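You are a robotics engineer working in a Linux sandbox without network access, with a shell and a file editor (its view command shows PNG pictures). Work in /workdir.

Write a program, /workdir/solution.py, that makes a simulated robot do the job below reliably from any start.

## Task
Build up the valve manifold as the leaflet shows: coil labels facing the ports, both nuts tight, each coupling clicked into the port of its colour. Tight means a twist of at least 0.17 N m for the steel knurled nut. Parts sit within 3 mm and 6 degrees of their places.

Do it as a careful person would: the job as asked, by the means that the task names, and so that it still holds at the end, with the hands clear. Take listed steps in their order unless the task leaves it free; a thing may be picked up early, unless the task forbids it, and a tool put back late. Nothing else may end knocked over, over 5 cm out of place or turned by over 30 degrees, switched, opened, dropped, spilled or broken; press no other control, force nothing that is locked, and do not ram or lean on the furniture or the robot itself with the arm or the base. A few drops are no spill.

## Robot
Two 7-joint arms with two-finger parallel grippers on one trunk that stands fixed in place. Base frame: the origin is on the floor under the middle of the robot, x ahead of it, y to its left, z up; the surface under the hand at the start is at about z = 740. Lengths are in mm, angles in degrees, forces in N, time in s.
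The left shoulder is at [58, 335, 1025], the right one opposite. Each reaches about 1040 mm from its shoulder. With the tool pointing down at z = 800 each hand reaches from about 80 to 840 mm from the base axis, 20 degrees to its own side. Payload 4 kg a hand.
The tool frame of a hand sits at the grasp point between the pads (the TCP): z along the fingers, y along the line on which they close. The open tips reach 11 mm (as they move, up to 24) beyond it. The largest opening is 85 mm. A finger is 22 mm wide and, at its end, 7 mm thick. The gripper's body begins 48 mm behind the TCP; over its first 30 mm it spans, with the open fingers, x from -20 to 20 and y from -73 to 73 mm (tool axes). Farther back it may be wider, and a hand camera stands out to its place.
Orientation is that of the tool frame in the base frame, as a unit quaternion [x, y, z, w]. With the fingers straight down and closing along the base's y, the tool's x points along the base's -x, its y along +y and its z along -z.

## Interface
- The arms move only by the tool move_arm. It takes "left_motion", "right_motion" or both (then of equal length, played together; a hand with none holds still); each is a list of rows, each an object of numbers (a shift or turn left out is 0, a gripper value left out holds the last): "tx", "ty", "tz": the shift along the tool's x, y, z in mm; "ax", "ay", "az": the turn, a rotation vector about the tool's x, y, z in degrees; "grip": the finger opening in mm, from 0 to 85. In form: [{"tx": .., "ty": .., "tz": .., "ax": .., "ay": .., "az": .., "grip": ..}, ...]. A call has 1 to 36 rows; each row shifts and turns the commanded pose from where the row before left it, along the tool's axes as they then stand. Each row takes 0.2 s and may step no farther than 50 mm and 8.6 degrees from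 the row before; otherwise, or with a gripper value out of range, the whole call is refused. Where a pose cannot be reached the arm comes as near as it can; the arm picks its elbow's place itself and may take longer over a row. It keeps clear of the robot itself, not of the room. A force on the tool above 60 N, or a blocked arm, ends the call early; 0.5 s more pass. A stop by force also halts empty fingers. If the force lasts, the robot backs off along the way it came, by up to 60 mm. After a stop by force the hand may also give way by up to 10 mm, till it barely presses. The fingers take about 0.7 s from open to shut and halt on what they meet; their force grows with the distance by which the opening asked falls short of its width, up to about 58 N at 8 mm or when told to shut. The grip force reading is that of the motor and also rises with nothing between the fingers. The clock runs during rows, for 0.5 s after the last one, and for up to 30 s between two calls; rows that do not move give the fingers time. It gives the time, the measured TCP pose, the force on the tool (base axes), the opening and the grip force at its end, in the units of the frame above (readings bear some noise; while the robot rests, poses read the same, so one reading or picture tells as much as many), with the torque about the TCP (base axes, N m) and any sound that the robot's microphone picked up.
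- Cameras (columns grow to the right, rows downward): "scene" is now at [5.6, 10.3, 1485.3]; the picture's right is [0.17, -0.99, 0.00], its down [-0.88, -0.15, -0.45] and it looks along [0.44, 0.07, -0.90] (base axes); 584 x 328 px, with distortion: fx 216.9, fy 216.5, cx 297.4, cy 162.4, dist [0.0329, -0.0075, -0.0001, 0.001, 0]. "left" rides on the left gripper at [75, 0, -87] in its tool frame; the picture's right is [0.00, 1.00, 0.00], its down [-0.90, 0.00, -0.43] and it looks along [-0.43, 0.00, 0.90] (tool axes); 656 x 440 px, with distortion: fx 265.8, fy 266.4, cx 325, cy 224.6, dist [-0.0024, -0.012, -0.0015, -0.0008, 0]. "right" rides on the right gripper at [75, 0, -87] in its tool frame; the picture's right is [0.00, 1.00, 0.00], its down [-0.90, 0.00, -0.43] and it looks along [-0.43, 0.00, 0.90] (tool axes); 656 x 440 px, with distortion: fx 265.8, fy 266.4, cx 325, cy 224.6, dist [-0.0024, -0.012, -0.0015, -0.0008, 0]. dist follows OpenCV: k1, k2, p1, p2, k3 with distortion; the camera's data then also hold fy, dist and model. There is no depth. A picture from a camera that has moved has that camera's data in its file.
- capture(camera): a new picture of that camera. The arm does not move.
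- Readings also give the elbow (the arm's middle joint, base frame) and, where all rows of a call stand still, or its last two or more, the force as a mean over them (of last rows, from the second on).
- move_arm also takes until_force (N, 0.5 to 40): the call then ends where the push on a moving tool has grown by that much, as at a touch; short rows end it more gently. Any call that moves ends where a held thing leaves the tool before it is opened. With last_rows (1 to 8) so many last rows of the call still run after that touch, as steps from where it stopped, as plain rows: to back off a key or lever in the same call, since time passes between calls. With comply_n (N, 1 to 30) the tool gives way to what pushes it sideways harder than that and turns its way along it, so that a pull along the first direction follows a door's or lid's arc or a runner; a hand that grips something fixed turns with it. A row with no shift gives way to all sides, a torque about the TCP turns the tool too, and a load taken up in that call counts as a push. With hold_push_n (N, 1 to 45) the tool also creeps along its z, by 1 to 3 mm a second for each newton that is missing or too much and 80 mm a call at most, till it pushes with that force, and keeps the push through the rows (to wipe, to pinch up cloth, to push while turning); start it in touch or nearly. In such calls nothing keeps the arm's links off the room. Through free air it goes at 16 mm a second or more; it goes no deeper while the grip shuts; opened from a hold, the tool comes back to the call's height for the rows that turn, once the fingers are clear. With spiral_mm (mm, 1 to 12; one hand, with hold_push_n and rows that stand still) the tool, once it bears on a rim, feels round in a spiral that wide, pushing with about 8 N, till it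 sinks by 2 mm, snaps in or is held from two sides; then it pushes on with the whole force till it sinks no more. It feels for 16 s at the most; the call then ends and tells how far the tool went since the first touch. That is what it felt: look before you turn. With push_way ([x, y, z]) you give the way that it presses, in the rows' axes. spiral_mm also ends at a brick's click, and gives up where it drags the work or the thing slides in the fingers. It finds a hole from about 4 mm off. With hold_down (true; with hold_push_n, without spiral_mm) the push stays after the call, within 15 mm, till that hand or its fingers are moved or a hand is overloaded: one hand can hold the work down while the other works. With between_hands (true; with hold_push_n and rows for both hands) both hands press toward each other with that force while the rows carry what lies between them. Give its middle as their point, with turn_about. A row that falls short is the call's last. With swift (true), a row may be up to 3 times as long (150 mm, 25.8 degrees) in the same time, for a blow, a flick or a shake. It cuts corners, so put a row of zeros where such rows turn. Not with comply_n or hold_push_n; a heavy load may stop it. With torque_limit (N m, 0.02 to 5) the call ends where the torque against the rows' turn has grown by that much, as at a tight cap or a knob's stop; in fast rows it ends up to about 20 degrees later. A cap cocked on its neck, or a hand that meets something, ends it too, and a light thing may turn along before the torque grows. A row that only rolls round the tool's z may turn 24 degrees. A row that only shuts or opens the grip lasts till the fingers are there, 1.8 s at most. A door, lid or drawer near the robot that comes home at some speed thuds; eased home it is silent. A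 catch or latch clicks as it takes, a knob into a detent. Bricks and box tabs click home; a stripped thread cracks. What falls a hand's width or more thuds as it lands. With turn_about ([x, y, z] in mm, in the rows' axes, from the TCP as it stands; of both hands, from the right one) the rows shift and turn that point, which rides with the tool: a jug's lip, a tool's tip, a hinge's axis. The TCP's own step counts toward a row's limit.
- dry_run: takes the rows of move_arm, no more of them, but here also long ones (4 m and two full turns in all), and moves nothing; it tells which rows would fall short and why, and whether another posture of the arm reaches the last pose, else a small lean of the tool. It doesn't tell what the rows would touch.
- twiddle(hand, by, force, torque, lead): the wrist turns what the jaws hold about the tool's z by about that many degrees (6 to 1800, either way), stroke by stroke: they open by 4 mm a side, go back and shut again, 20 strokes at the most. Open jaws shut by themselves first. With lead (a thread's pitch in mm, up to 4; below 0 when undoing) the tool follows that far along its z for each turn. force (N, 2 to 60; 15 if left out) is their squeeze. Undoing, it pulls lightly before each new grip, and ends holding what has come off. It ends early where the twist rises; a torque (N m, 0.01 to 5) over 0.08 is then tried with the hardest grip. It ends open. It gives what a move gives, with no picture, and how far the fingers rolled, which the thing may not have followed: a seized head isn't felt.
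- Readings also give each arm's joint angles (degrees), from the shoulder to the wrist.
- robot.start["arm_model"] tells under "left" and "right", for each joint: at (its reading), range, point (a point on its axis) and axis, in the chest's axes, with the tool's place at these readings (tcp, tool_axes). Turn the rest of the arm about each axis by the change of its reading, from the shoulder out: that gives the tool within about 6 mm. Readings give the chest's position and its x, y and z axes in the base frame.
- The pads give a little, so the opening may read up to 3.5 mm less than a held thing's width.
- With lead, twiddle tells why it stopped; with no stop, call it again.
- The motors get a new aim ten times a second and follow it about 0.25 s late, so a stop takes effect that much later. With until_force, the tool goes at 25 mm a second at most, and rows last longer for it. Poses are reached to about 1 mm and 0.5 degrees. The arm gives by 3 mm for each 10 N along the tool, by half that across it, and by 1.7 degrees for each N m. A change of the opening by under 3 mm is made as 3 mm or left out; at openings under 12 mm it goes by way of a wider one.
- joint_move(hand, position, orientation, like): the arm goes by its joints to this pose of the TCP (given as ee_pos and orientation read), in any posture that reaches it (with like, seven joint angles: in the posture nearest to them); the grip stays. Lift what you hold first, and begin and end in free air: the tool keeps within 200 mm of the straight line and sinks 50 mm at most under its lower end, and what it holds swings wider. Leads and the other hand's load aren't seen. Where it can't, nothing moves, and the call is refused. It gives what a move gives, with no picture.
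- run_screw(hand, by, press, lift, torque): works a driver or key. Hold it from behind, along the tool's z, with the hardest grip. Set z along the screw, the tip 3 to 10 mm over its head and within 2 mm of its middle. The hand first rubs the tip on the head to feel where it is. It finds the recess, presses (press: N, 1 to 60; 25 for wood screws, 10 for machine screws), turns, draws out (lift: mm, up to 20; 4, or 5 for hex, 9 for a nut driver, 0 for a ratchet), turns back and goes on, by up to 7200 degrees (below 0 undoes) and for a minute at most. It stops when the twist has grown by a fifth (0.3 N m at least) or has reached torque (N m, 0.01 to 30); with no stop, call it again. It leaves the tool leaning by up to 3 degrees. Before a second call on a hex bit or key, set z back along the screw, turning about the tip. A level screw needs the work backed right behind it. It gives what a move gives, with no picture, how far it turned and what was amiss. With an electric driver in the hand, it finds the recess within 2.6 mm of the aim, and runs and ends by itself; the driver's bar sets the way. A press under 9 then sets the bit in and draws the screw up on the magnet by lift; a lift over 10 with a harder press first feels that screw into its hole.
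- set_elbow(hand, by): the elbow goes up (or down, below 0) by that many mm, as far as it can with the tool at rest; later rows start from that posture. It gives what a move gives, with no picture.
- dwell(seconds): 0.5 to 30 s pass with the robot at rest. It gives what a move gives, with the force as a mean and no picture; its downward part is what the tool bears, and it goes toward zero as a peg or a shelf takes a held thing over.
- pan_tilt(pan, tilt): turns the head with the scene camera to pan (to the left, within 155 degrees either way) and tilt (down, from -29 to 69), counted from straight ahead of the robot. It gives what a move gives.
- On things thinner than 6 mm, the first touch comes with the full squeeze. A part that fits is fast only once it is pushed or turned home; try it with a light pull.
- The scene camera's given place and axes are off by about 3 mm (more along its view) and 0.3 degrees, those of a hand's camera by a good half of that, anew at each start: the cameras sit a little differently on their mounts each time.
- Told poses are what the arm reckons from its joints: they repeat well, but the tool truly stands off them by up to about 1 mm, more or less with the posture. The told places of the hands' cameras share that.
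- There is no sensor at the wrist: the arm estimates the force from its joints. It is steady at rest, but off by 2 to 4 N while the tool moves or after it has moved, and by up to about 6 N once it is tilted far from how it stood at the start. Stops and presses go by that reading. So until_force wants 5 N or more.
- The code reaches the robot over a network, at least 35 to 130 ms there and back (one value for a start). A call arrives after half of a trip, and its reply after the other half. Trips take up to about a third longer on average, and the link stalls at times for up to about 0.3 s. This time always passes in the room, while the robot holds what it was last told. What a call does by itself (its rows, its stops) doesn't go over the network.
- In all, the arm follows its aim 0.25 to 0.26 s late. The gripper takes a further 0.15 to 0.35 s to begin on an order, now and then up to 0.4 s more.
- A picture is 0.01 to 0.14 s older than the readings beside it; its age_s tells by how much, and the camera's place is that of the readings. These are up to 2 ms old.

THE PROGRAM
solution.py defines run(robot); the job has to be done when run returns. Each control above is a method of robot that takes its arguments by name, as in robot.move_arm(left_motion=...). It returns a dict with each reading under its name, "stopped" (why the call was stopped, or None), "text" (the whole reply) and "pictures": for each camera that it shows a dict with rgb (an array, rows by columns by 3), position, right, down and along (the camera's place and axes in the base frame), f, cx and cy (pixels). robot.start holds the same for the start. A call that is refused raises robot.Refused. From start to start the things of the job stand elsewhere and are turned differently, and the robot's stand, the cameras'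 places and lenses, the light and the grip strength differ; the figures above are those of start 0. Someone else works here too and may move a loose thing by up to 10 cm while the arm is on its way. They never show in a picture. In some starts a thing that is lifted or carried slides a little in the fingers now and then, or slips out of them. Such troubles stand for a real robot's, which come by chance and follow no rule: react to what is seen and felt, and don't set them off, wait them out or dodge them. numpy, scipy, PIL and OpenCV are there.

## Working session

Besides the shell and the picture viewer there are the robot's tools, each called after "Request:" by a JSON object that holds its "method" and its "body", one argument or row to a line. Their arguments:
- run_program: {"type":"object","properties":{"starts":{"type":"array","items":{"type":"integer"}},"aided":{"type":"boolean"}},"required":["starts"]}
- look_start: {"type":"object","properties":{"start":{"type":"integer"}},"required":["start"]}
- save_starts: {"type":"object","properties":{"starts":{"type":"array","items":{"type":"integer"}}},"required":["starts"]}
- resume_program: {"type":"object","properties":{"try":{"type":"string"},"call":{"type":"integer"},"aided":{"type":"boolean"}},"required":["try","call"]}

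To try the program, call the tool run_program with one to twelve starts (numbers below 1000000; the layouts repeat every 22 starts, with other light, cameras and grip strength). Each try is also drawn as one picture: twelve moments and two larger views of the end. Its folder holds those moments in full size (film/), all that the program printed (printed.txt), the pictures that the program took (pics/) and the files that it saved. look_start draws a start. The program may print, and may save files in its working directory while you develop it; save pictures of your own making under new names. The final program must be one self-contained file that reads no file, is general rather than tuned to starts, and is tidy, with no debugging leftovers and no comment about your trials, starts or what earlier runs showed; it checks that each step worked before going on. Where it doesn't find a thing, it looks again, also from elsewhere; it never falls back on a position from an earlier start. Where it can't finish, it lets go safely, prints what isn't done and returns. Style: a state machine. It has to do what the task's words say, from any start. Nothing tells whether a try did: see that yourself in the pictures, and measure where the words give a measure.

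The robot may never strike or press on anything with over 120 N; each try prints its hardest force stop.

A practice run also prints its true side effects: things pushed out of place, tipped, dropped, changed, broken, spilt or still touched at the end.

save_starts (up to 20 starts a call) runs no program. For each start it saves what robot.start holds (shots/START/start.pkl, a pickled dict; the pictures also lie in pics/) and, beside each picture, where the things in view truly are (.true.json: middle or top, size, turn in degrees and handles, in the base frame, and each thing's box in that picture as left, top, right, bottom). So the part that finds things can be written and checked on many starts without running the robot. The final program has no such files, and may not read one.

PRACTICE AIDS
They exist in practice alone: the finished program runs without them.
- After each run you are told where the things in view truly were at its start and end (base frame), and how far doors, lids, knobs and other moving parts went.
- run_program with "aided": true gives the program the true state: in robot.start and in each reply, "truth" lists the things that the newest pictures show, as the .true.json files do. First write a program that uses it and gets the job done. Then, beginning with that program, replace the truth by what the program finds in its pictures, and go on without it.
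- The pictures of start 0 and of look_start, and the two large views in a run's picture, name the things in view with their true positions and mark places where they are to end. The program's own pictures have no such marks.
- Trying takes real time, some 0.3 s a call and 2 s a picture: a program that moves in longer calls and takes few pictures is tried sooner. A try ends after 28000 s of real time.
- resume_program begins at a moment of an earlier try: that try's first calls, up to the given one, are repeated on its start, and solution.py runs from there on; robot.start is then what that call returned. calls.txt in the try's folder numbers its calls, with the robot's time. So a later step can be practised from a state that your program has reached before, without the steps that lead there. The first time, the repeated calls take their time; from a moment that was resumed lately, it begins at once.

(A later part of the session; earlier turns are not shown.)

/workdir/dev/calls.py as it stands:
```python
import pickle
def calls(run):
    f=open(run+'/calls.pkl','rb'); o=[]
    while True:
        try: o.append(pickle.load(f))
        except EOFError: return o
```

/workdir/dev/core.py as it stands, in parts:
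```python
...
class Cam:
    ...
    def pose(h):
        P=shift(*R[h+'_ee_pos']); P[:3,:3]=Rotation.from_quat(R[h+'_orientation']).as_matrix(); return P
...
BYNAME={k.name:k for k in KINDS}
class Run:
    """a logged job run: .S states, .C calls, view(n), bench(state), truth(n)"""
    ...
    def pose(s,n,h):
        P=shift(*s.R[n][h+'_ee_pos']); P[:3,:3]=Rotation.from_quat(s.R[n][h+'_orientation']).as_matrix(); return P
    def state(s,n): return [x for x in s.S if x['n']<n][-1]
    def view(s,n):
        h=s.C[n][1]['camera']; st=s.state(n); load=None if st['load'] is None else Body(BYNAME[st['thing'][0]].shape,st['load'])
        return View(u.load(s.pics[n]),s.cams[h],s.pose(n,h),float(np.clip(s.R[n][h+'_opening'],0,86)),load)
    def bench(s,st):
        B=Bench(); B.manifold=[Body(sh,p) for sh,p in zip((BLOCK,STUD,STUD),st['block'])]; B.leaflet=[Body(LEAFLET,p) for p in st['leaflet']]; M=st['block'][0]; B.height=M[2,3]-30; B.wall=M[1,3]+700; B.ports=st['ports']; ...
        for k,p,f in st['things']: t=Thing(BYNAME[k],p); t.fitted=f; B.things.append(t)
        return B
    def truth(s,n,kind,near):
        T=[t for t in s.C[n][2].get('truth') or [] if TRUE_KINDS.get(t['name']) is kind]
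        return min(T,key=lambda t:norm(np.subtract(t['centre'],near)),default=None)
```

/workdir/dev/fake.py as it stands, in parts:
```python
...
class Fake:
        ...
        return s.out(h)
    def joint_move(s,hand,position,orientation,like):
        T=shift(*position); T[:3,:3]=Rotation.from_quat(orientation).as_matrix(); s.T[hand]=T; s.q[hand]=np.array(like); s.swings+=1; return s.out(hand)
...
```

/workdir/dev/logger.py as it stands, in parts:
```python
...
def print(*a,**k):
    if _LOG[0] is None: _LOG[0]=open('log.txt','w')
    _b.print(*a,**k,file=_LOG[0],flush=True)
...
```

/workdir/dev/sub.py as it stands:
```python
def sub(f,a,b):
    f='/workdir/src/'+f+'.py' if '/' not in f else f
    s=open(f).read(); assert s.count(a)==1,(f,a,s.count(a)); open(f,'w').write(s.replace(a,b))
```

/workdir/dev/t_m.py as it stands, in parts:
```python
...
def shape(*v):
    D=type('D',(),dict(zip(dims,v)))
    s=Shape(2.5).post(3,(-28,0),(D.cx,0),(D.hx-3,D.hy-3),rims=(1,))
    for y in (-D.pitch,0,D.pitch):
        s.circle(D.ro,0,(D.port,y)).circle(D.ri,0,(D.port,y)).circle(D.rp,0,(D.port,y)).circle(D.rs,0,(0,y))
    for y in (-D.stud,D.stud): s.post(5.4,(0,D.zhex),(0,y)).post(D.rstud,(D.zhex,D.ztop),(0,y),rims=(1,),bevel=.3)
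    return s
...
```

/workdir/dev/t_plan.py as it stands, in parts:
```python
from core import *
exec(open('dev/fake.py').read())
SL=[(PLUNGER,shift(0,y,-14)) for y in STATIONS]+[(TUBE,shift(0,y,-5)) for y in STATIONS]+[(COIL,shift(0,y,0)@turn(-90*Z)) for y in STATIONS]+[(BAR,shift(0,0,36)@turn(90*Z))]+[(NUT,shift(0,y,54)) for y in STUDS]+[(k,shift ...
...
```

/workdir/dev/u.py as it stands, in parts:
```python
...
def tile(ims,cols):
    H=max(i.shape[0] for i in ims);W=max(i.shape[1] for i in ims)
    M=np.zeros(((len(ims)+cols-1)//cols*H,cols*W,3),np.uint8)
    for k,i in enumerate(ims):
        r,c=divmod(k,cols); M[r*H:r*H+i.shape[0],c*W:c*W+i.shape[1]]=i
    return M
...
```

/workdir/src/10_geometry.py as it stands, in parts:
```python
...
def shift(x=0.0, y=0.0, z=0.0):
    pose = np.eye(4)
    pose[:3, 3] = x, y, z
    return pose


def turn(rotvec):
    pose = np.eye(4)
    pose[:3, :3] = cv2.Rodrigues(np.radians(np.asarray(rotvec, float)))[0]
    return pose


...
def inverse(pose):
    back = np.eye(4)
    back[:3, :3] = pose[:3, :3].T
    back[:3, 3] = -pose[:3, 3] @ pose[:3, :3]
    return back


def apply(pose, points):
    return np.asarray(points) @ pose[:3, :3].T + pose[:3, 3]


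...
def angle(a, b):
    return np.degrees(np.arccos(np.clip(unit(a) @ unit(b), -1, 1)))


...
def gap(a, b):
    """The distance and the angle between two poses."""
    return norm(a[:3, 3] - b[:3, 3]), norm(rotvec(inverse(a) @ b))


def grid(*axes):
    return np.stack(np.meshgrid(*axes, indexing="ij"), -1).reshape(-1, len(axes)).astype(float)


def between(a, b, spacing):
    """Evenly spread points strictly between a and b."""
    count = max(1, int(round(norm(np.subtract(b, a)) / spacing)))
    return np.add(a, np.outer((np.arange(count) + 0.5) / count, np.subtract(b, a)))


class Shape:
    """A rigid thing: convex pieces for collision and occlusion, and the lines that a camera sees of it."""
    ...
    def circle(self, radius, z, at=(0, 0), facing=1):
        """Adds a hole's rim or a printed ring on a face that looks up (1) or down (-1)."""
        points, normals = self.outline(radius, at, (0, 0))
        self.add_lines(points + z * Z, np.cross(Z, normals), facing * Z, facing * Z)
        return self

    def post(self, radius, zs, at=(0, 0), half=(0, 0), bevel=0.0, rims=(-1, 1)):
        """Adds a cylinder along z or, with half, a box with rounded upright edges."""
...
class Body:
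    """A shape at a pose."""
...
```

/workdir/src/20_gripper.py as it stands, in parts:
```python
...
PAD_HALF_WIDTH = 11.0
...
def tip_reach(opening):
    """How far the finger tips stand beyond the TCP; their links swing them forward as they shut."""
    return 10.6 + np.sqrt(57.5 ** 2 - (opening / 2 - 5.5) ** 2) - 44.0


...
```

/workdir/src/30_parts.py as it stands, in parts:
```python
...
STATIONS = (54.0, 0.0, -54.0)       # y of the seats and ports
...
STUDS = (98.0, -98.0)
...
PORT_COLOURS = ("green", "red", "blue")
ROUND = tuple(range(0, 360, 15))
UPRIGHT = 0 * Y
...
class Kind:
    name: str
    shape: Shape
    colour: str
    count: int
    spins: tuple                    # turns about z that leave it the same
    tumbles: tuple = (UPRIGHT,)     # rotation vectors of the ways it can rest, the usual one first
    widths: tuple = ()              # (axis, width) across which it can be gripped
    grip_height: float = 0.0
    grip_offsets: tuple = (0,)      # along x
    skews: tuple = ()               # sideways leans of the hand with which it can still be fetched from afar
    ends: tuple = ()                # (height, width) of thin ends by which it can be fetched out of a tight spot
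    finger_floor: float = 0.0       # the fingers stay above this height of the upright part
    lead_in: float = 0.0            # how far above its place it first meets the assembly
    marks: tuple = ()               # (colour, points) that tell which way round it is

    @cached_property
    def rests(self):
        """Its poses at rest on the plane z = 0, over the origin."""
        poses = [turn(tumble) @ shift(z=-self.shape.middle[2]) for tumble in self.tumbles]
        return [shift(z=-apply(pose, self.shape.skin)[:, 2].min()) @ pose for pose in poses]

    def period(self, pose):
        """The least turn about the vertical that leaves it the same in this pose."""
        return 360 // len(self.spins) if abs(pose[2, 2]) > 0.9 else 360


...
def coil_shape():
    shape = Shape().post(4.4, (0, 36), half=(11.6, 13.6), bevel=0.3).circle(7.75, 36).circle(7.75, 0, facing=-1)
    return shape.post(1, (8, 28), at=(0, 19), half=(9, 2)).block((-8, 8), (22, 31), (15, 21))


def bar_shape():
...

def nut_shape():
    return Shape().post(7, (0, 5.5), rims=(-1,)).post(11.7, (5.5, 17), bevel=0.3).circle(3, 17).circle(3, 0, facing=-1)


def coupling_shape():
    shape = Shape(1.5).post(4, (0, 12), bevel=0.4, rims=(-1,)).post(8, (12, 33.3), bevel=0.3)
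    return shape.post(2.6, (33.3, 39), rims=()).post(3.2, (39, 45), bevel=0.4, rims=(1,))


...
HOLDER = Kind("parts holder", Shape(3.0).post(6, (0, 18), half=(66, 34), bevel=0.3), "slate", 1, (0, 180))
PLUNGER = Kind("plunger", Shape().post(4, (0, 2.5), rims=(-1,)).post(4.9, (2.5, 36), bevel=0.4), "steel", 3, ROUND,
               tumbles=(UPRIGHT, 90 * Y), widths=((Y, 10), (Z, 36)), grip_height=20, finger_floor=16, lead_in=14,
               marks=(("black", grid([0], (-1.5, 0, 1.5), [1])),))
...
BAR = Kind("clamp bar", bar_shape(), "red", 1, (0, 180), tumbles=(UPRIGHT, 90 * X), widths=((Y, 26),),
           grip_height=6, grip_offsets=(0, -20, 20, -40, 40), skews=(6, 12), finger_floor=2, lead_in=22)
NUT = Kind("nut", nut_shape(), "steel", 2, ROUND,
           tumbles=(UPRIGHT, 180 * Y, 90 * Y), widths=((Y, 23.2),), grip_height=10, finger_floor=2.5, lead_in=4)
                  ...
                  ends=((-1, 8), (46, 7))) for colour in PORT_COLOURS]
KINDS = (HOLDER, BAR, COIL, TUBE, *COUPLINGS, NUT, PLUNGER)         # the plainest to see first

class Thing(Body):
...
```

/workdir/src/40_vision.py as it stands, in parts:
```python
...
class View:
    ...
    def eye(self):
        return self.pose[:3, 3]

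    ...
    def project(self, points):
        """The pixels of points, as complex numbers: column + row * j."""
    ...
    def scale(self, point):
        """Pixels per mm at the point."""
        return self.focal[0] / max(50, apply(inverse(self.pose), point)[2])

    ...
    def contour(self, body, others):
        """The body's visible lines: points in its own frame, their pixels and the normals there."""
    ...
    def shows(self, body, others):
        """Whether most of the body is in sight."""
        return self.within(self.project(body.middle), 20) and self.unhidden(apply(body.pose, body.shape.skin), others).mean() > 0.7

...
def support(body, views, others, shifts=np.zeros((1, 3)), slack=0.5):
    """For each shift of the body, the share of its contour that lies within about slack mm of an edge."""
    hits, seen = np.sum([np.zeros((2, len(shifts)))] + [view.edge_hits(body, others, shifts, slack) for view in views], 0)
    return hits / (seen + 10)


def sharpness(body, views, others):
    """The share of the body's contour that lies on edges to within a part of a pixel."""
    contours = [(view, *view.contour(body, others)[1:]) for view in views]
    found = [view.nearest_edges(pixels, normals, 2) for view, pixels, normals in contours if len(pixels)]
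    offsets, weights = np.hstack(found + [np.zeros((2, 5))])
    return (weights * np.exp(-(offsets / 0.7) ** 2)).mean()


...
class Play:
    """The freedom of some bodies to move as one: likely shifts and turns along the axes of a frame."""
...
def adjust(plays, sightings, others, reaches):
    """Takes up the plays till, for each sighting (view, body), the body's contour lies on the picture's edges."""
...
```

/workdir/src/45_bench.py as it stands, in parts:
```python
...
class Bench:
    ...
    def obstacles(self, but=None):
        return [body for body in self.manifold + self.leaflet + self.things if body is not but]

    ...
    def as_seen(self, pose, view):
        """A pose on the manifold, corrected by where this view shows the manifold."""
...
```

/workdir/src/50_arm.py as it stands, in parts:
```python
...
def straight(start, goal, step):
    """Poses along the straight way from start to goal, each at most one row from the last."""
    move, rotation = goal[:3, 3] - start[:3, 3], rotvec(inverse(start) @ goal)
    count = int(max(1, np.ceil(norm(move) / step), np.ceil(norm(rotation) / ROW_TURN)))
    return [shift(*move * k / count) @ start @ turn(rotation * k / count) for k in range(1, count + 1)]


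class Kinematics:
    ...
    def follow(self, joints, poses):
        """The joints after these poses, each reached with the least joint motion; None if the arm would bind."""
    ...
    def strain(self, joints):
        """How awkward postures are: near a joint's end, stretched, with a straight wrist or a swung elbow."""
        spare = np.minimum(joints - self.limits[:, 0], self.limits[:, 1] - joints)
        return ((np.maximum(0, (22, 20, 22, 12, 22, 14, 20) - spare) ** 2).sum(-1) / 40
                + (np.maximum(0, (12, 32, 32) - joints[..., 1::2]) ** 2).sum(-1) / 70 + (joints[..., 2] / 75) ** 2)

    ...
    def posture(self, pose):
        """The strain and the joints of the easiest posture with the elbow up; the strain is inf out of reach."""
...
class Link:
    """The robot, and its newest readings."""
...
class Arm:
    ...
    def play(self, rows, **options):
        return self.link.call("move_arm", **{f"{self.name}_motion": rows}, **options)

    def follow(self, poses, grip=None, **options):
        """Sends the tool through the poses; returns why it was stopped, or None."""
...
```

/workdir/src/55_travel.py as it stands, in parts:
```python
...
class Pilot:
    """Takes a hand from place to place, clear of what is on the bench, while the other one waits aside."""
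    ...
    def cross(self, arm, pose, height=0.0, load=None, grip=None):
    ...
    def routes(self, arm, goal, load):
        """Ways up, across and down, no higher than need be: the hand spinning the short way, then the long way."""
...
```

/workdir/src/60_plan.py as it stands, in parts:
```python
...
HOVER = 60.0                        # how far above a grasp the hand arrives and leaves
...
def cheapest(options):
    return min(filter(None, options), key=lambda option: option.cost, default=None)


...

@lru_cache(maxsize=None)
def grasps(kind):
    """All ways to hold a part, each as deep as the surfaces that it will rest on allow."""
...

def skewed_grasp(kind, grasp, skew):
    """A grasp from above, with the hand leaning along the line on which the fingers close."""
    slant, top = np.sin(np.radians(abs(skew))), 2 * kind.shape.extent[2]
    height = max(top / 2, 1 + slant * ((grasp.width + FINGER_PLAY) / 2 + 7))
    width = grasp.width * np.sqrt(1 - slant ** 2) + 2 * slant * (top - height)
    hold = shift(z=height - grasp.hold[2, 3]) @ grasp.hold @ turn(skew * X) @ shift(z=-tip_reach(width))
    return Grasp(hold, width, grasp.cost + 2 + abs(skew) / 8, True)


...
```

```bash
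cd /workdir && cat dev/fake.py && cat > dev/t_sw.py <<'E'
from core import *
exec(open('dev/fake.py').read())
for run in sorted(glob.glob(sys.argv[1]+'*')):
    R=Run(run)
    for i,st in enumerate(R.S[:-1]):
        if st['state']!='carry': continue
        n0,n1=st['n'],R.S[i+1]['n']; h=st['arm']
        if not any(c[0]=='joint_move' and c[1]['hand']==h for c in R.C[n0+1:n1+1]): continue
        class F: start=R.R[n0]
        L=Link(F); arms=[Arm(L,'left'),Arm(L,'right')]; B=R.bench(st); P=Pilot(arms,B); arm=arms[h=='right']; K=arm.kinematics
        goal=R.pose(n1,h); load=Body(BYNAME[st['thing'][0]].shape,st['load']); pose=shift(z=-HOVER)@goal
        o=[]
        for route in P.routes(arm,goal,load):
            j=arm.joints; full=route+straight(goal,pose,20)
            for k in range(1,len(full)+1):
                q=K.follow(arm.joints,full[:k])
                if q is None: break
                j=q
            o.append(f"[{k}/{len(full)} z{max(p[2,3] for p in route):.0f} {'BIND' if q is None else ''} s{K.strain(j):.1f} {j.round().astype(int).tolist()}]".replace(', ',','))
        print(run[9:],n0,st['thing'][0][:5],h[0],arm.pose[:2,3].round(),goal[:2,3].round(),'s0 %.1f best %.1f'%(K.strain(arm.joints),K.posture(pose)[0]),*o)
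E
python3 dev/t_sw.py runs/016
```

```text
# kinematic stand-in for the robot, to try motion logic offline
import pickle
class Fake:
    class Refused(Exception): pass
    def __init__(s,n):
        s.start=pickle.load(open(f'/workdir/shots/{n}/start.pkl','rb')); s.r={k:v for k,v in s.start.items() if k!='pictures'}; L=Link(s); s.a={h:Arm(L,h) for h in ('left','right')}; s.T={h:a.pose for h,a in s.a.items()}; s.q={h:a.joints for h,a in s.a.items()}; s.rows=0; s.calls=0; s.swings=0
    def out(s,h):
        s.calls+=1; s.r.update({h+'_ee_pos':s.T[h][:3,3].round(1).tolist(),h+'_orientation':Rotation.from_matrix(s.T[h][:3,:3]).as_quat().tolist(),h+'_joint angles':s.q[h].round(1).tolist(),'stopped':None,'text':''}); return dict(s.r)
    def move_arm(s,**k):
        h='left' if 'left_motion' in k else 'right'
        for r in k[h+'_motion']:
            v=np.array([r.get(x,0) for x in ROW_KEYS],float); assert norm(v[:3])<=50 and norm(v[3:])<=8.6,v
            s.T[h]=s.T[h]@twist(v); q=s.a[h].kinematics.follow(s.q[h],[s.T[h]]); s.rows+=1
            if q is None: print('BIND',h,s.q[h].round(),s.T[h][:3,3]); q=s.a[h].kinematics.posture(s.T[h])[1]
            s.q[h]=q
            if 'grip' in r: s.r[h+'_opening']=r['grip']
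        return s.out(h)
    def joint_move(s,hand,position,orientation,like):
        T=shift(*position); T[:3,:3]=Rotation.from_quat(orientation).as_matrix(); s.T[hand]=T; s.q[hand]=np.array(like); s.swings+=1; return s.out(hand)
    def capture(s,camera): return dict(pictures={camera:s.start['pictures'][camera]},text='')
start10 304 green l [422. 105.] [ 555. -266.] s0 0.0 best 0.0 [14/24 z866 BIND s0.4 [62,42,21,89,-16,28,123]] [26/54 z866 BIND s0.3 [63,40,38,98,-56,41,-21]]
start10 361 red c l [423. 105.] [ 554. -211.] s0 0.0 best 0.0 [14/24 z865 BIND s1.0 [59,39,20,95,-17,24,127]] [27/53 z865 BIND s0.3 [64,39,40,100,-57,38,-29]]
start10 395 blue  r [722. -67.] [ 440. -220.] s0 0.1 best 0.0 [27/27 z1011  s0.0 [17,18,1,104,0,58,4]] [21/53 z1011 BIND s6.6 [-10,47,-38,58,-4,76,171]]
start10 453 blue  l [408.  82.] [ 549. -164.] s0 0.0 best 0.0 [7/29 z860 BIND s0.0 [64,40,7,97,37,56,10]] [25/39 z860 BIND s4.9 [55,54,-20,82,73,73,169]]
start11 115 plung r [365.  16.] [ 600. -203.] s0 0.4 best 0.0 [16/21 z858 BIND s0.0 [32,38,-4,108,72,41,58]] [9/57 z858 BIND s3.8 [11,65,-56,66,24,92,166]]
start11 356 green l [650. 154.] [ 549. -220.] s0 0.0 best 0.0 [18/30 z922 BIND s0.1 [66,53,18,65,36,62,-48]] [26/45 z922 BIND s4.1 [45,54,-24,65,66,78,168]]
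start11 391 red c l [467. 103.] [ 549. -166.] s0 0.0 best 0.0 [14/26 z861 BIND s0.0 [65,51,11,78,38,59,-56]] [31/46 z861 BIND s6.2 [46,59,-34,75,77,81,171]]
start11 426 blue  l [498. -42.] [ 550. -112.] s0 0.0 best 0.0 [9/18 z863 BIND s0.1 [63,47,22,78,6,47,-68]] [22/61 z863 BIND s5.4 [60,51,38,69,-30,67,-169]]
start12 333 green l [822.  44.] [346. -60.] s0 0.0 best 0.0 [16/23 z824 BIND s0.1 [64,42,28,94,-22,45,-100]] [37/42 z824 BIND s6.0 [21,53,-56,95,50,60,170]]
start12 378 green l [363. -60.] [ 605. -264.] s0 0.0 best 0.0 [13/19 z864 BIND s0.1 [68,61,27,51,2,54,122]] [33/62 z864 BIND s0.5 [69,62,53,52,-43,79,-45]]
start12 426 red c l [746. 127.] [415. -94.] s0 0.0 best 0.0 [11/18 z828 BIND s0.1 [62,46,28,87,-14,45,-45]] [29/44 z828 BIND s6.3 [24,49,-35,85,47,54,171]]
start12 493 blue  r [777. -41.] [ 422. -104.] s0 0.0 best 0.0 [19/19 z867 BIND s6.8 [-14,46,-36,121,-20,14,98]] [39/54 z907 BIND s5.2 [32,32,31,105,-57,58,-169]]
start12 525 blue  l [432. -73.] [ 604. -156.] s0 0.1 best 0.0 [12/26 z864 BIND s1.4 [63,40,31,101,-67,23,147]] [20/48 z864 BIND s0.5 [63,40,34,103,-77,28,1]]
start18 232 coil r [ 553. -371.] [ 666. -160.] s0 0.3 best 0.1 [29/29 z896  s2.6 [41,71,73,62,-65,85,-163]] [30/30 z896  s1.9 [15,55,-2,61,1,64,164]]
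start18 273 clamp l [749. -65.] [ 666. -119.] s0 0.4 best 0.0 [4/11 z892 BIND s1.1 [14,73,-1,23,-44,76,85]] [5/58 z992 BIND s3.7 [14,73,-1,17,-44,81,80]]
start2 311 nut r [ 758. -172.] [ 617. -308.] s0 1.8 best 0.0 [2/14 z910 BIND s4.2 [13,72,2,16,-2,92,-73]] [2/14 z910 BIND s4.2 [13,72,2,16,-2,92,-73]]
start2 348 green l [406. -75.] [ 554. -265.] s0 0.1 best 0.0 [15/24 z864 BIND s0.0 [63,48,13,75,9,34,100]] [25/53 z864 BIND s0.2 [64,44,29,86,-44,40,-37]]
start2 416 blue  l [403.   0.] [ 550. -163.] s0 0.1 best 0.0 [18/31 z861 BIND s3.0 [53,52,-22,89,80,67,166]] [15/34 z861 BIND s0.0 [64,43,-2,98,67,48,-27]]
start20 140 core  r [ 792. -119.] [ 664. -165.] s0 0.0 best 0.0 [2/10 z874 BIND s0.0 [14,64,5,32,-13,71,35]] [30/49 z874 BIND s3.1 [29,54,42,64,-48,67,-166]]
start21 236 nut r [ 764. -226.] [472.  60.] s0 1.1 best 0.0 [3/21 z887 BIND s3.8 [8,71,1,16,-1,93,-8]] [23/49 z867 BIND s5.7 [37,52,30,63,-24,71,-170]]
start21 289 clamp r [ 821. -240.] [467. -43.] s0 0.2 best 0.0 [3/21 z890 BIND s2.2 [6,69,-11,20,14,81,70]] [19/52 z910 BIND s3.7 [4,50,-31,62,33,66,167]]
start21 416 red c l [ 608. -101.] [ 648. -216.] s0 0.0 best 0.0 [16/22 z862 BIND s0.3 [71,71,40,46,13,52,-89]] [15/55 z862 BIND s2.6 [44,58,24,50,-34,65,-165]]
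start5 245 clamp r [ 775. -200.] [ 666. -142.] s0 1.0 best 0.0 [4/12 z894 BIND s4.2 [-6,74,-34,16,2,90,86]] [3/58 z994 BIND s3.1 [-6,74,-34,18,2,89,87]]
start7 138 core  r [756.  34.] [ 664. -213.] s0 0.3 best 0.0 [3/15 z894 BIND s1.9 [29,68,12,20,-13,77,5]] [28/51 z894 BIND s4.1 [37,52,44,65,-44,63,-167]]
start7 383 nut l [366. 128.] [347.  74.] s0 0.1 best 0.0 [18/23 z830 BIND s0.0 [66,52,16,85,10,79,37]] [9/53 z830 BIND s5.7 [-2,49,-32,95,-1,66,170]]
```

```bash
cd /workdir && cat > dev/t_jm.py <<'E'
from core import *
o=[]
for run in sorted(glob.glob(sys.argv[1]+'*')):
    R=Run(run)
    for n,c in enumerate(R.C):
        if c[0]=='joint_move':
            h=c[1]['hand']; a,b=(np.array(R.R[k][h+'_joint angles']) for k in (n-1,n)); o.append((np.abs(a-b).max(),norm(a-b),R.R[n]['time']-R.R[n-1]['time'],np.abs(b-c[1]['like']).max(),gap(R.pose(n,h),R.pose(n-1,h))[0],*np.abs(a-b)))
o=np.array(o); o=o[o[:,0].argsort()]; print(len(o)); print(o[::6].round(1)); print(np.percentile(o[:,3],[50,90,99,100]))
print([l for l in c[2]['text'].split('\n') if 0])
for c in R.C:
    if c[0]=='joint_move': print([l for l in c[2]['text'].split('\n') if not l.startswith(('left_','right_'))]); break
E
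python3 dev/t_jm.py runs/016; grep -h "refused" runs/016*/log.txt | sort | uniq -c | cut -c1-420
```

```text
196
[[  8.3  13.3   1.1   2.6  75.1   8.3   0.9   4.8   4.1   4.5   6.5   2.1]
 [ 21.6  26.5   1.7   0.8  54.8   0.   10.8   0.2  21.6   0.2  10.9   0.1]
 [ 23.5  30.2   1.8   0.2  75.    4.6  12.3   6.6  23.5   4.2  10.9   3. ]
 [ 24.   34.    2.    0.4  87.1  12.8   6.2   9.2  15.9   2.4  24.    6.1]
 [ 24.7  30.6   2.    2.3  75.8   2.9  12.5   2.9  24.7   2.8  12.1   0.5]
 [ 25.5  35.    1.9   1.1  77.1   8.4  12.4  11.   25.5   7.1  12.5   4.7]
 [ 26.   32.1   1.9   3.6  77.3   2.3  13.1   1.4  26.    1.6  13.1   0.1]
 [ 30.2  44.1   2.3   2.4 173.    6.2   9.8  30.2  13.6  23.1   8.5  10.4]
 [ 32.   51.    2.3   2.6  89.1  10.1  14.4  14.1  30.1  12.2  32.    3.6]
 [ 40.5  51.7   2.6   1.5 190.3  12.   23.9   3.5  40.5   2.6  16.6   4.8]
 [ 49.7  83.2   2.9   3.4 189.8  17.8  19.6  49.7  45.1  28.8  25.9  14.9]
 [ 52.4  83.6   3.1   0.6 631.9  52.4  33.6  25.1  47.7   5.7   9.5   9.1]
 [ 56.7  87.7   3.3   0.4 495.2  42.5  39.    8.1  56.7  18.8  10.   25.1]
 [ 57.5  93.7   3.7   1.1  13.5   3.9  10.5  18.4  38.1  57.5  32.   50.4]
 [ 58.5  84.5   3.3   1.7 534.5  43.   39.8   3.8  58.5   3.    4.5  15.7]
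 [ 59.7  99.1   3.6   1.2 473.   59.7  39.1   1.9  58.5  13.   28.9  17.1]
 [ 64.7  89.4   3.7   0.9 576.5  64.7  31.8   4.5  48.1   3.9  16.7  12.8]
 [ 67.3 117.2   4.2   0.8 476.4  61.1  33.5  34.   46.9  25.5  18.8  67.3]
 [ 69.4 127.    4.3   1.   30.7  32.4  30.5  10.5  46.9  66.5  51.   69.4]
 [ 72.3 115.3   4.4   1.6 623.1  50.   37.2  27.5  53.6  23.    4.4  72.3]
 [ 79.7 120.    4.8   2.1 381.9  34.4  42.8   0.2  57.8  19.6  36.1  79.7]
 [ 86.7 118.8   5.8   1.  295.3  21.1  44.2  27.   53.2  23.   10.   86.7]
 [ 90.6 156.8   5.4   0.4 659.5  73.7  62.4  50.9  63.5  12.7  16.5  90.6]
 [ 97.3 147.1   5.1   0.3 611.5  97.3  26.6  44.8  48.4   5.9   3.3  84. ]
 [102.4 146.1   7.    2.2 455.6  47.3  46.6   2.4  50.1  62.7   0.4 102.4]
 [107.6 134.9   6.3   1.4 295.1  27.   10.8  22.5   9.8  70.3  15.2 107.6]
 [115.3 136.7   6.5   2.  393.   15.   40.4   7.5  58.6   4.5   3.5 115.3]
 [124.4 158.5   7.8   0.2 351.4  41.8  33.4  15.7  18.4  78.5   5.8 124.4]
 [132.7 144.4   7.5   0.9 471.   30.3  24.7   3.3  37.7   2.4  16.6 132.7]
 [147.4 188.6   8.2   3.2 533.8  66.3  44.   13.5  37.3  76.3  10.7 147.4]
 [161.  225.2   8.9   1.6 527.1  77.1   8.3  22.9  24.  120.4  56.4 161. ]
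 [170.8 212.    9.4   1.2 669.5  75.1   4.5  28.3  21.8  85.5  39.2 170.8]
 [199.8 212.   12.5   0.7 218.6  22.5  33.1  12.6  41.9  27.9  26.9 199.8]]
[1.55 3.1  3.68 4.1 ]
[]
['time: 13.9', 'chest position: [-0.1, 0.0, 1024.8]', 'chest axes: [[1.0, 0.0, 0.0], [0.0, 1.0, 0.0], [0.0, 0.0, 1.0]]', 'head pan, tilt: [-13.1, 52.0]']
      4 Hitch: joint_move was refused: it found no way there; nothing moved
```

```bash
cd /workdir && python3 - <<'E'
import sys; sys.path.insert(0,'dev')
from sub import sub
sub('30_parts','''    shape = Shape(1.5).post(4, (0, 12), bevel=0.4, rims=(-1,)).post(8, (12, 33.3), bevel=0.3)
    return shape.post(2.6, (33.3, 39), rims=()).post(3.2, (39, 45), bevel=0.4, rims=(1,))''','''    shape = Shape(1.5).post(4, (0.5, 12), bevel=0.4, rims=(-1,)).post(8, (12, 33.3), bevel=0.3)
    return shape.post(2.8, (33.3, 38.7), rims=()).post(3.4, (38.7, 41.7), rims=(-1,)).post(2.8, (41.7, 44.8), rims=(1,))''')
E
cat > dev/t_sit.py <<'E'
from core import *
from collections import defaultdict
D=defaultdict(list); A=defaultdict(list)
for run in sorted(glob.glob(sys.argv[1]+'*')):
    R=Run(run)
    for n in R.caps:
        st=R.state(n)
        if st['state']=='verify':
            k=BYNAME[st['thing'][0]]; B=R.bench(st); v=R.view(n); M=B.manifold[0].pose; loc=inverse(M)@st['slot']
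            for y in (STUDS if k is NUT else [0] if k is BAR else STATIONS):
                if abs(y-loc[1,3])>60: continue
                P=M@shift(y=y-loc[1,3])@loc; me=[t for t in B.things if t.fitted and t.kind.shape.reach==k.shape.reach and norm(t.pose[:3,3]-P[:3,3])<12]
                if me and abs(y-loc[1,3])>1: continue
                part=Thing(k,B.as_seen(P,v)); others=B.obstacles(but=me[0] if me else None); place=part.pose
                adjust([Play([part], place, (0.5, 0.5, 2, 0.7, 0.7, 4 * (k.spins is not ROUND)))], [(v, part)], others, (4, 3, 2))
                if me or v.shows(part,[]): D[k.name[-8:],bool(me)].append((support(part,[v],others)[0],sharpness(part,[v],others),(part.pose-place)[2,3]))
    for i,st in enumerate(R.S[:-1]):
        if st['state']=='approach' and R.S[i+1]['state']=='grasp':
            B=R.bench(R.S[i+1]); t=min(B.things,key=lambda t:norm(t.pose-R.S[i+1]['thing'][1])); V=[R.view(n) for n in R.caps if st['n']<n<=R.S[i+1]['n']]; o=[]
            for v in V:
                c=copy(t); adjust([c.play(1.5,.5,3)],[(v,c)],B.obstacles(t),(3,2,2)); o.append(support(c,[v],B.obstacles(t))[0]); o.append(norm(c.middle-t.middle))
            A[t.kind.name[-8:]].append(o)
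            if min(o[::2])<.45 or max(o[1::2])>2.5: print(run[9:],st['n'],t.kind.name,np.array(o))
for k in sorted(D): d=np.array(D[k]); print(k,len(d),*np.percentile(d,[0,10,50,90,100],axis=0).T)
for k in A: print(k,len(A[k]),*np.percentile(A[k],[0,10,50],axis=0).T[::2])
E
python3 dev/t_sit.py runs/016
```

```text
start10 60 plunger [0.35 0.26 0.44 0.11 0.47 0.49]
start10 77 plunger [0.51 0.18 0.35 0.22 0.52 0.64]
start10 101 plunger [0.48 0.19 0.4  0.4  0.37 0.56]
start10 421 blue coupling [0.43 0.36 0.42 0.16 0.38 0.18]
start11 69 plunger [0.6  0.18 0.53 0.12 0.43 0.12]
start11 89 plunger [0.42 0.23 0.47 0.72 0.5  0.92]
start12 129 plunger [0.43 0.31 0.42 0.17 0.42 0.1 ]
start18 58 plunger [0.58 0.31 0.44 0.48 0.47 0.52]
start18 85 plunger [0.59 0.4  0.42 0.38 0.47 0.15]
start18 102 plunger [0.37 0.57 0.32 0.32 0.11 0.38]
start18 137 plunger [0.48 0.24 0.42 0.08 0.4  0.43]
start2 54 plunger [0.58 0.23 0.43 0.47 0.64 0.14]
start20 73 plunger [0.47 0.19 0.48 0.24 0.34 0.37]
start20 96 plunger [0.34 0.17 0.44 0.34 0.53 0.73]
start21 170 core tube [0.56 0.31 0.45 0.14 0.38 0.43]
start3 202 coil [0.86 0.21 0.06 1.58 0.08 1.41]
start7 92 plunger [0.44 0.65 0.21 0.64 0.3  0.26]
start7 335 nut [0.56 0.23 0.41 0.39 0.47 0.93]
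('coil', False) 20 [0.04 0.07 0.11 0.15 0.15] [0.08 0.1  0.15 0.19 0.21] [-1.42 -1.17  0.16  0.95  1.23]
('coil', True) 30 [0.62 0.66 0.69 0.73 0.82] [0.51 0.53 0.56 0.61 0.64] [-1.38 -0.76 -0.11  0.47  0.75]
('coupling', False) 9 [0.17 0.18 0.2  0.23 0.24] [0.22 0.22 0.24 0.26 0.27] [-0.33 -0.2   0.16  0.38  0.44]
('coupling', True) 17 [0.49 0.55 0.6  0.75 0.76] [0.38 0.41 0.51 0.54 0.57] [-0.67 -0.34  0.17  0.69  1.26]
('lamp bar', True) 10 [0.82 0.85 0.87 0.91 0.92] [0.61 0.62 0.66 0.76 0.78] [-0.55 -0.51 -0.23  0.42  0.45]
('nut', True) 19 [0.35 0.64 0.77 0.81 0.83] [0.32 0.42 0.57 0.66 0.68] [-0.69 -0.65  0.14  0.66  1.  ]
('ore tube', False) 14 [0.01 0.02 0.09 0.27 0.5 ] [0.07 0.08 0.13 0.21 0.23] [-0.97 -0.68  0.4   2.57  2.8 ]
('ore tube', True) 30 [0.63 0.67 0.75 0.8  0.81] [0.4  0.51 0.68 0.74 0.76] [-0.62 -0.26  0.53  1.25  1.33]
('plunger', False) 7 [0.   0.03 0.06 0.44 0.65] [0.06 0.12 0.23 0.34 0.39] [-1.18 -0.84  0.1   0.48  0.71]
('plunger', True) 30 [0.43 0.5  0.59 0.64 0.71] [0.34 0.44 0.51 0.58 0.65] [-0.85 -0.54  0.47  1.51  2.12]
plunger 33 [0.34 0.43 0.54] [0.21 0.4  0.51] [0.11 0.37 0.53]
ore tube 31 [0.56 0.64 0.72] [0.45 0.68 0.73] [0.38 0.65 0.71]
coil 33 [0.66 0.72 0.78] [0.06 0.7  0.76] [0.08 0.66 0.73]
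lamp bar 14 [0.85 0.85 0.89] [0.77 0.81 0.84] [0.78 0.78 0.81]
nut 31 [0.49 0.6  0.68] [0.41 0.59 0.71] [0.47 0.64 0.73]
coupling 35 [0.43 0.51 0.57] [0.42 0.54 0.59] [0.38 0.58 0.63]
```

```bash
cd /workdir && cat > dev/t_pl.py <<'E'
from core import *
ims=[]
for run,n0 in ((7,92),(18,102),(10,77),(20,96),(10,60),(10,101)):
    R=Run(f'016_start{run}'); i=[i for i,s in enumerate(R.S) if s['n']==n0 and s['state']=='approach'][0]
    B=R.bench(R.S[i+1]); t=min(B.things,key=lambda t:norm(t.pose-R.S[i+1]['thing'][1])); N=[n for n in R.caps if n0<n<=R.S[i+1]['n']]
    print(run,t.middle,R.truth(N[0],PLUNGER,t.middle)['centre'])
    for n in N:
        v=R.view(n); p=v.project(t.middle); size=240; r=28*v.scale(t.middle); s=size/2/r
        im=cv2.warpAffine(v.rgb[...,::-1],np.array([[s,0,size/2-s*p.real],[0,s,size/2-s*p.imag]]),(size,size),flags=cv2.INTER_CUBIC)
        for q in v.contour(t,B.obstacles(t))[1]: q=(q-p)*s+size/2*(1+1j); cv2.circle(im,(int(q.real*16),int(q.imag*16)),12,(255,0,255),-1,cv2.LINE_AA,4)
        ims.append(im)
cv2.imwrite('view/a.png',u.tile(ims,6))
E
python3 dev/t_pl.py
```

```text
7 [820.18  97.33 757.82] [823.0, 96.0, 758.0]
18 [701.02  72.11 745.46] [702.0, 68.0, 745.0]
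10 [756.4   52.07 758.07] [757.0, 50.0, 758.0]
20 [656.98 215.19 758.83] [656.0, 215.0, 758.0]
10 [ 740.41 -149.67  758.01] [741.0, -150.0, 758.0]
10 [763.06 -51.41 758.17] [763.0, -50.0, 758.0]
```

View /workdir/view/a.png

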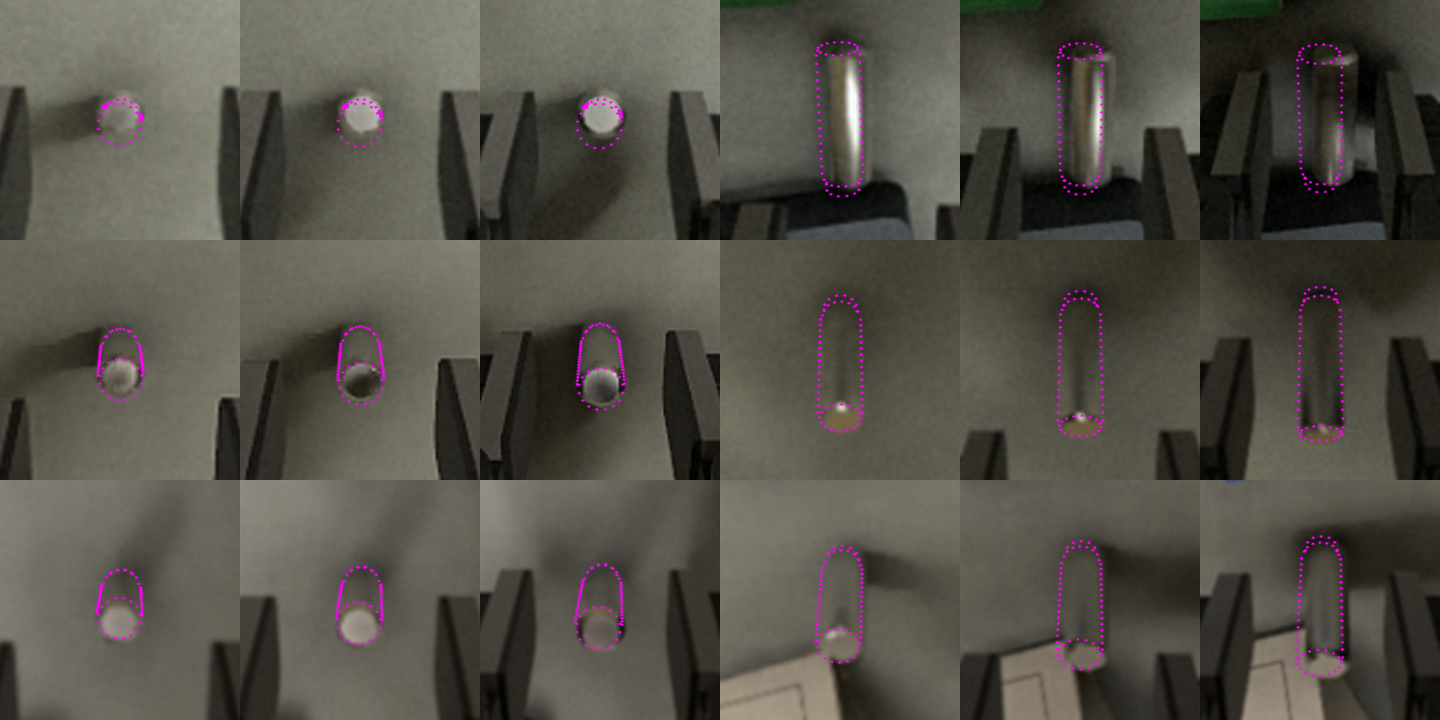

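```bash
cd /workdir && grep -n "38.7" src/30_parts.py
```

```text
82:    return shape.post(2.8, (33.3, 38.7), rims=()).post(3.4, (38.7, 41.7), rims=(-1,)).post(2.8, (41.7, 44.8), rims=(1,))
```

```bash
cd /workdir && cat > dev/t_pl2.py <<'E'
from core import *
SH={'old':PLUNGER.shape,
 'face4.1':Shape().post(4, (0, 2.5), rims=(-1,)).post(4.9, (2.5, 36), bevel=0.4,rims=(-1,)).circle(4.1,36),
 'face4.1 s1.5':Shape(1.5).post(4, (0, 2.5), rims=()).post(4.9, (2.5, 36), bevel=0.4,rims=(-1,)).circle(4.1,36),
 'face x2':Shape().post(4, (0, 2.5), rims=(-1,)).post(4.9, (2.5, 36), bevel=0.4,rims=(-1,)).circle(4.1,36).circle(4.2,36),
 'face+rim':Shape().post(4, (0, 2.5), rims=(-1,)).post(4.9, (2.5, 35.2), bevel=0.1).circle(4.1,36),
 'r5':Shape().post(4, (0, 2.5), rims=(-1,)).post(5, (2.5, 36), bevel=0.4,rims=(-1,)).circle(4.1,36)}
O={k:[] for k in SH}
for run in sorted(glob.glob(sys.argv[1]+'*')):
    R=Run(run)
    for i,st in enumerate(R.S[:-1]):
        if st['state']=='approach' and R.S[i+1]['state']=='grasp' and st['thing'][0]=='plunger':
            B=R.bench(st); t=min(B.things,key=lambda t:norm(t.pose-st['thing'][1])); V=[R.view(n) for n in R.caps if st['n']<n<=R.S[i+1]['n']]; ot=B.obstacles(t); n=[n for n in R.caps if n>st['n']][0]
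            for k,s in SH.items():
                c=copy(t); c.shape=s; sh=grid(np.arange(-4, 4.1), np.arange(-4, 4.1), [0])
                c.pose=shift(*sh[support(c,V[:1],ot,sh,slack=1).argmax()])@c.pose
                for m in (1,2,3): adjust([c.play(1.5,.5,3)],list(product(V[:m],[c])),ot,(3,2,2))
                O[k].append([*[support(c,[v],ot)[0] for v in V],sharpness(c,V,ot),norm((c.middle-R.truth(n,PLUNGER,t.middle)['centre'])[:2])])
for k in O: print(k,*np.percentile(O[k],[0,10,50,90,100],axis=0).T,sep='\n   ')
E
python3 dev/t_pl2.py runs/016 | paste - - - - - - | sed 's/\t */ /g'
```

```text
old [0.35 0.41 0.54 0.6  0.63] [0.31 0.4  0.5  0.59 0.71] [0.1  0.38 0.53 0.64 0.66] [0.24 0.27 0.39 0.5  0.56] [0.15 0.5  1.11 2.61 4.24]
face4.1 [0.31 0.45 0.55 0.6  0.62] [0.32 0.39 0.51 0.58 0.69] [0.07 0.38 0.53 0.64 0.68] [0.21 0.27 0.4  0.49 0.56] [0.26 0.46 0.88 2.49 4.49]
face4.1 s1.5 [0.24 0.49 0.58 0.66 0.69] [0.35 0.43 0.54 0.64 0.68] [0.12 0.4  0.59 0.67 0.73] [0.22 0.28 0.41 0.52 0.59] [0.35 0.47 0.87 2.58 4.26]
face x2 [0.38 0.45 0.59 0.64 0.65] [0.32 0.41 0.54 0.61 0.69] [0.1  0.39 0.55 0.66 0.69] [0.22 0.28 0.38 0.46 0.51] [0.21 0.45 0.86 1.83 5.02]
face+rim [0.35 0.46 0.55 0.63 0.66] [0.3  0.41 0.52 0.62 0.69] [0.1  0.39 0.56 0.64 0.68] [0.24 0.26 0.39 0.46 0.54] [0.34 0.49 0.88 2.63 4.21]
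r5 [0.33 0.42 0.52 0.6  0.61] [0.24 0.38 0.51 0.59 0.67] [0.07 0.4  0.54 0.64 0.68] [0.22 0.27 0.38 0.47 0.54] [0.23 0.43 0.8  2.73 4.58]
```

```bash
cd /workdir && cp -r src src_bak_016 && python3 - <<'E'
import sys; sys.path.insert(0,'dev')
from sub import sub
sub('30_parts','''    grip_height: float = 0.0
''','''    grip_heights: tuple = ()        # where it is gripped, the best place first
    grip_span: tuple = ()           # the heights between which the pads can bear on it
''')
sub('30_parts','''def nut_shape():''','''def plunger_shape():
    return Shape(1.5).post(4, (0, 2.5), rims=()).post(4.9, (2.5, 36), bevel=0.4, rims=(-1,)).circle(4.1, 36)


def tube_shape():
    return Shape().post(10.9, (0, 5), bevel=0.3).post(7.3, (5, 50), bevel=0.6, rims=(1,))


def nut_shape():''')
s=open('src/30_parts.py').read(); a=s.index('PLUNGER = Kind'); b=s.index('KINDS = (')
s=s[:a]+'''PLUNGER = Kind("plunger", plunger_shape(), "steel", 3, ROUND, tumbles=(UPRIGHT, 90 * Y),
               widths=((Y, 10), (Z, 36)), grip_heights=(20, 24), grip_span=(3, 35), finger_floor=16, lead_in=14,
               marks=(("black", grid([0], (-1.5, 0, 1.5), [1])),))
TUBE = Kind("core tube", tube_shape(), "brass", 3, ROUND, tumbles=(UPRIGHT, 94.6 * Y, 180 * Y),
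            widths=((Y, 14.7),), grip_heights=(31,), grip_span=(6, 49), finger_floor=23, lead_in=27)
COIL = Kind("coil", coil_shape(), "black", 3, (0,), tumbles=(UPRIGHT, 90 * X, 90 * Y),
            widths=((X, 32), (Z, 36)), grip_heights=(18,), grip_span=(0, 36), finger_floor=22, lead_in=45,
            skews=(8, 15, 22), marks=(("brass", grid((-6, 0, 6), (25, 28), [18])),))
BAR = Kind("clamp bar", bar_shape(), "red", 1, (0, 180), tumbles=(UPRIGHT, 90 * X),
           widths=((Y, 26),), grip_heights=(6,), grip_span=(0, 12), finger_floor=2, lead_in=22,
           grip_offsets=(0, -20, 20, -40, 40), skews=(6, 12))
NUT = Kind("nut", nut_shape(), "steel", 2, ROUND, tumbles=(UPRIGHT, 180 * Y, 90 * Y),
           widths=((Y, 23.2),), grip_heights=(10, 13, 7), grip_span=(5.5, 17), finger_floor=2.5, lead_in=4)
COUPLINGS = [Kind(f"{colour} coupling", coupling_shape(), colour, 1, ROUND, tumbles=(90 * Y,),
                  widths=((Y, 16), (Z, 45)), grip_heights=(20,), grip_span=(12, 33), finger_floor=13, lead_in=3.5,
                  ends=((-1, 8), (46, 7))) for colour in PORT_COLOURS]
'''+s[b:]
open('src/30_parts.py','w').write(s)
s=open('src/60_plan.py').read(); a=s.index('@lru_cache(maxsize=None)\ndef grasps'); b=s.index('def skewed_grasp')
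s=s[:a]+'''def level_grasp(kind, closing, approach, width, point):
    """The grasp at a point of a part, as deep as the surfaces that it will rest on allow; None if the pads barely bear on it."""
    tips = shift(*point)
    tips[:3, :3] = np.c_[np.cross(closing, approach), closing, approach]
    floors = [(np.eye(4), kind.finger_floor)] + [(rest, 1.0) for rest in kind.rests]
    depths = [(at[2, 3] - floor - PAD_HALF_WIDTH * abs(at[2, 0])) / -at[2, 2]
              for rest, floor in floors if is_handy(Grasp(tips, width), rest) for at in [rest @ tips]]
    tips = tips @ shift(z=min(depths + [10]))
    x, _, z = apply(inverse(tips), between(*np.outer(kind.grip_span, Z), 0.5)).T
    bearing = 0.5 * (np.minimum(PAD_HALF_WIDTH - np.abs(x), -z) > (3 if closing[2] else 1.5)).sum()
    if not depths or bearing < 3:
        return None
    return Grasp(tips @ shift(z=-tip_reach(width)), width, max(0, 6 - bearing))


@lru_cache(maxsize=None)
def grasps(kind):
    """All ways to hold a part."""
    found = []
    for (rank, (axis, width)), offset, side, pitch in product(enumerate(kind.widths), kind.grip_offsets, (1, -1), ROUND):
        approach = apply(turn(pitch * axis), X if axis[2] else -Z)
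        grasp = cheapest(level_grasp(kind, side * axis, approach, width, (offset, 0, height))
                         for height in ([width / 2] if axis[2] else kind.grip_heights))
        twins = np.array([turn(spin * Z) @ grasp.hold for spin in kind.spins if grasp])
        if grasp and not any(np.abs(twins - other.hold).max((1, 2)).min() < 0.01 for other in found):
            grasp.cost += 2 * rank + (offset / 25) ** 2
            found.append(grasp)
            if rank == pitch == 0:
                found += [skewed_grasp(kind, grasp, sign * skew) for skew in kind.skews for sign in (-1, 1)]
    for (height, width), spin in product(kind.ends, (0, 180)):
        found.append(Grasp(shift(z=height) @ turn(90 * Y) @ turn(spin * Z) @ shift(z=6 - tip_reach(width)), width, 4))
    return found


'''+s[b:]
open('src/60_plan.py','w').write(s)
E
cat > dev/t_gr.py <<'E'
from core import *
for k in (PLUNGER,TUBE,COIL,BAR,NUT,COUPLINGS[0]):
    o={}
    for g in grasps(k):
        if g.skewed or (k is BAR and g.cost>0.5 and abs(apply(g.hold,tip_reach(g.width)*Z)[0])>12): continue
        t=g.hold@shift(z=tip_reach(g.width)); x,_,z=apply(inverse(t),between(*np.outer(k.grip_span,Z),.5)).T; ins=np.minimum(11-abs(x),-z); zs=between(*np.outer(k.grip_span,Z),.5)[ins>0,2]
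        o[round(g.width),round(angle(g.hold[:3,2],-Z))]=f"{g.cost:.1f}[{zs.min():.0f}-{zs.max():.0f}]" if len(zs) else 'end'
    print(k.name,len(grasps(k)),*[f'w{a}/{b}:{v}' for (a,b),v in sorted(o.items())])
E
python3 dev/t_gr.py
```

```text
plunger 21 w10/0:0.0[16-35] w10/15:0.0[19-35] w10/30:0.0[22-35] w10/45:2.5[28-35] w10/75:0.0[17-31] w10/90:0.0[9-31] w10/105:0.0[9-23] w10/120:2.0[8-16] w10/135:2.5[5-12] w36/90:2.0[3-35]
core tube 26 w15/0:0.0[23-49] w15/15:0.0[26-49] w15/30:0.0[28-49] w15/45:0.0[33-46] w15/75:0.0[20-42] w15/90:0.0[20-42] w15/105:0.0[20-42] w15/120:0.0[19-37] w15/135:0.0[16-32] w15/150:0.0[9-42] w15/165:0.0[6-41] w15/180:0.0[6-41]
coil 58 w32/0:0.0[22-36] w32/15:0.0[26-36] w32/30:2.5[31-36] w32/75:0.0[7-29] w32/90:0.0[7-29] w32/105:0.0[7-29] w32/120:0.0[6-30] w32/135:0.0[3-32] w36/90:2.0[0-36]
clamp bar 9 w26/0:0.0[2-12] w26/15:0.5[5-12] w26/60:1.1[5-12]
nut 24 w23/0:0.0[6-17] w23/15:0.0[6-17] w23/30:0.0[8-17] w23/45:0.0[8-17] w23/60:1.0[9-17] w23/75:0.0[6-17] w23/90:0.0[6-17] w23/105:0.0[6-17] w23/120:0.0[6-17] w23/150:1.5[6-11] w23/165:0.0[6-13] w23/180:0.0[6-16]
green coupling 27 w7/90:end w8/90:end w16/0:0.0[13-33] w16/15:0.0[16-33] w16/30:0.0[18-33] w16/45:0.0[22-33] w16/75:0.0[12-31] w16/90:0.0[12-31] w16/105:0.0[12-31] w16/120:0.0[12-23] w16/135:2.0[12-18] w45/90:2.0[12-33]
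```

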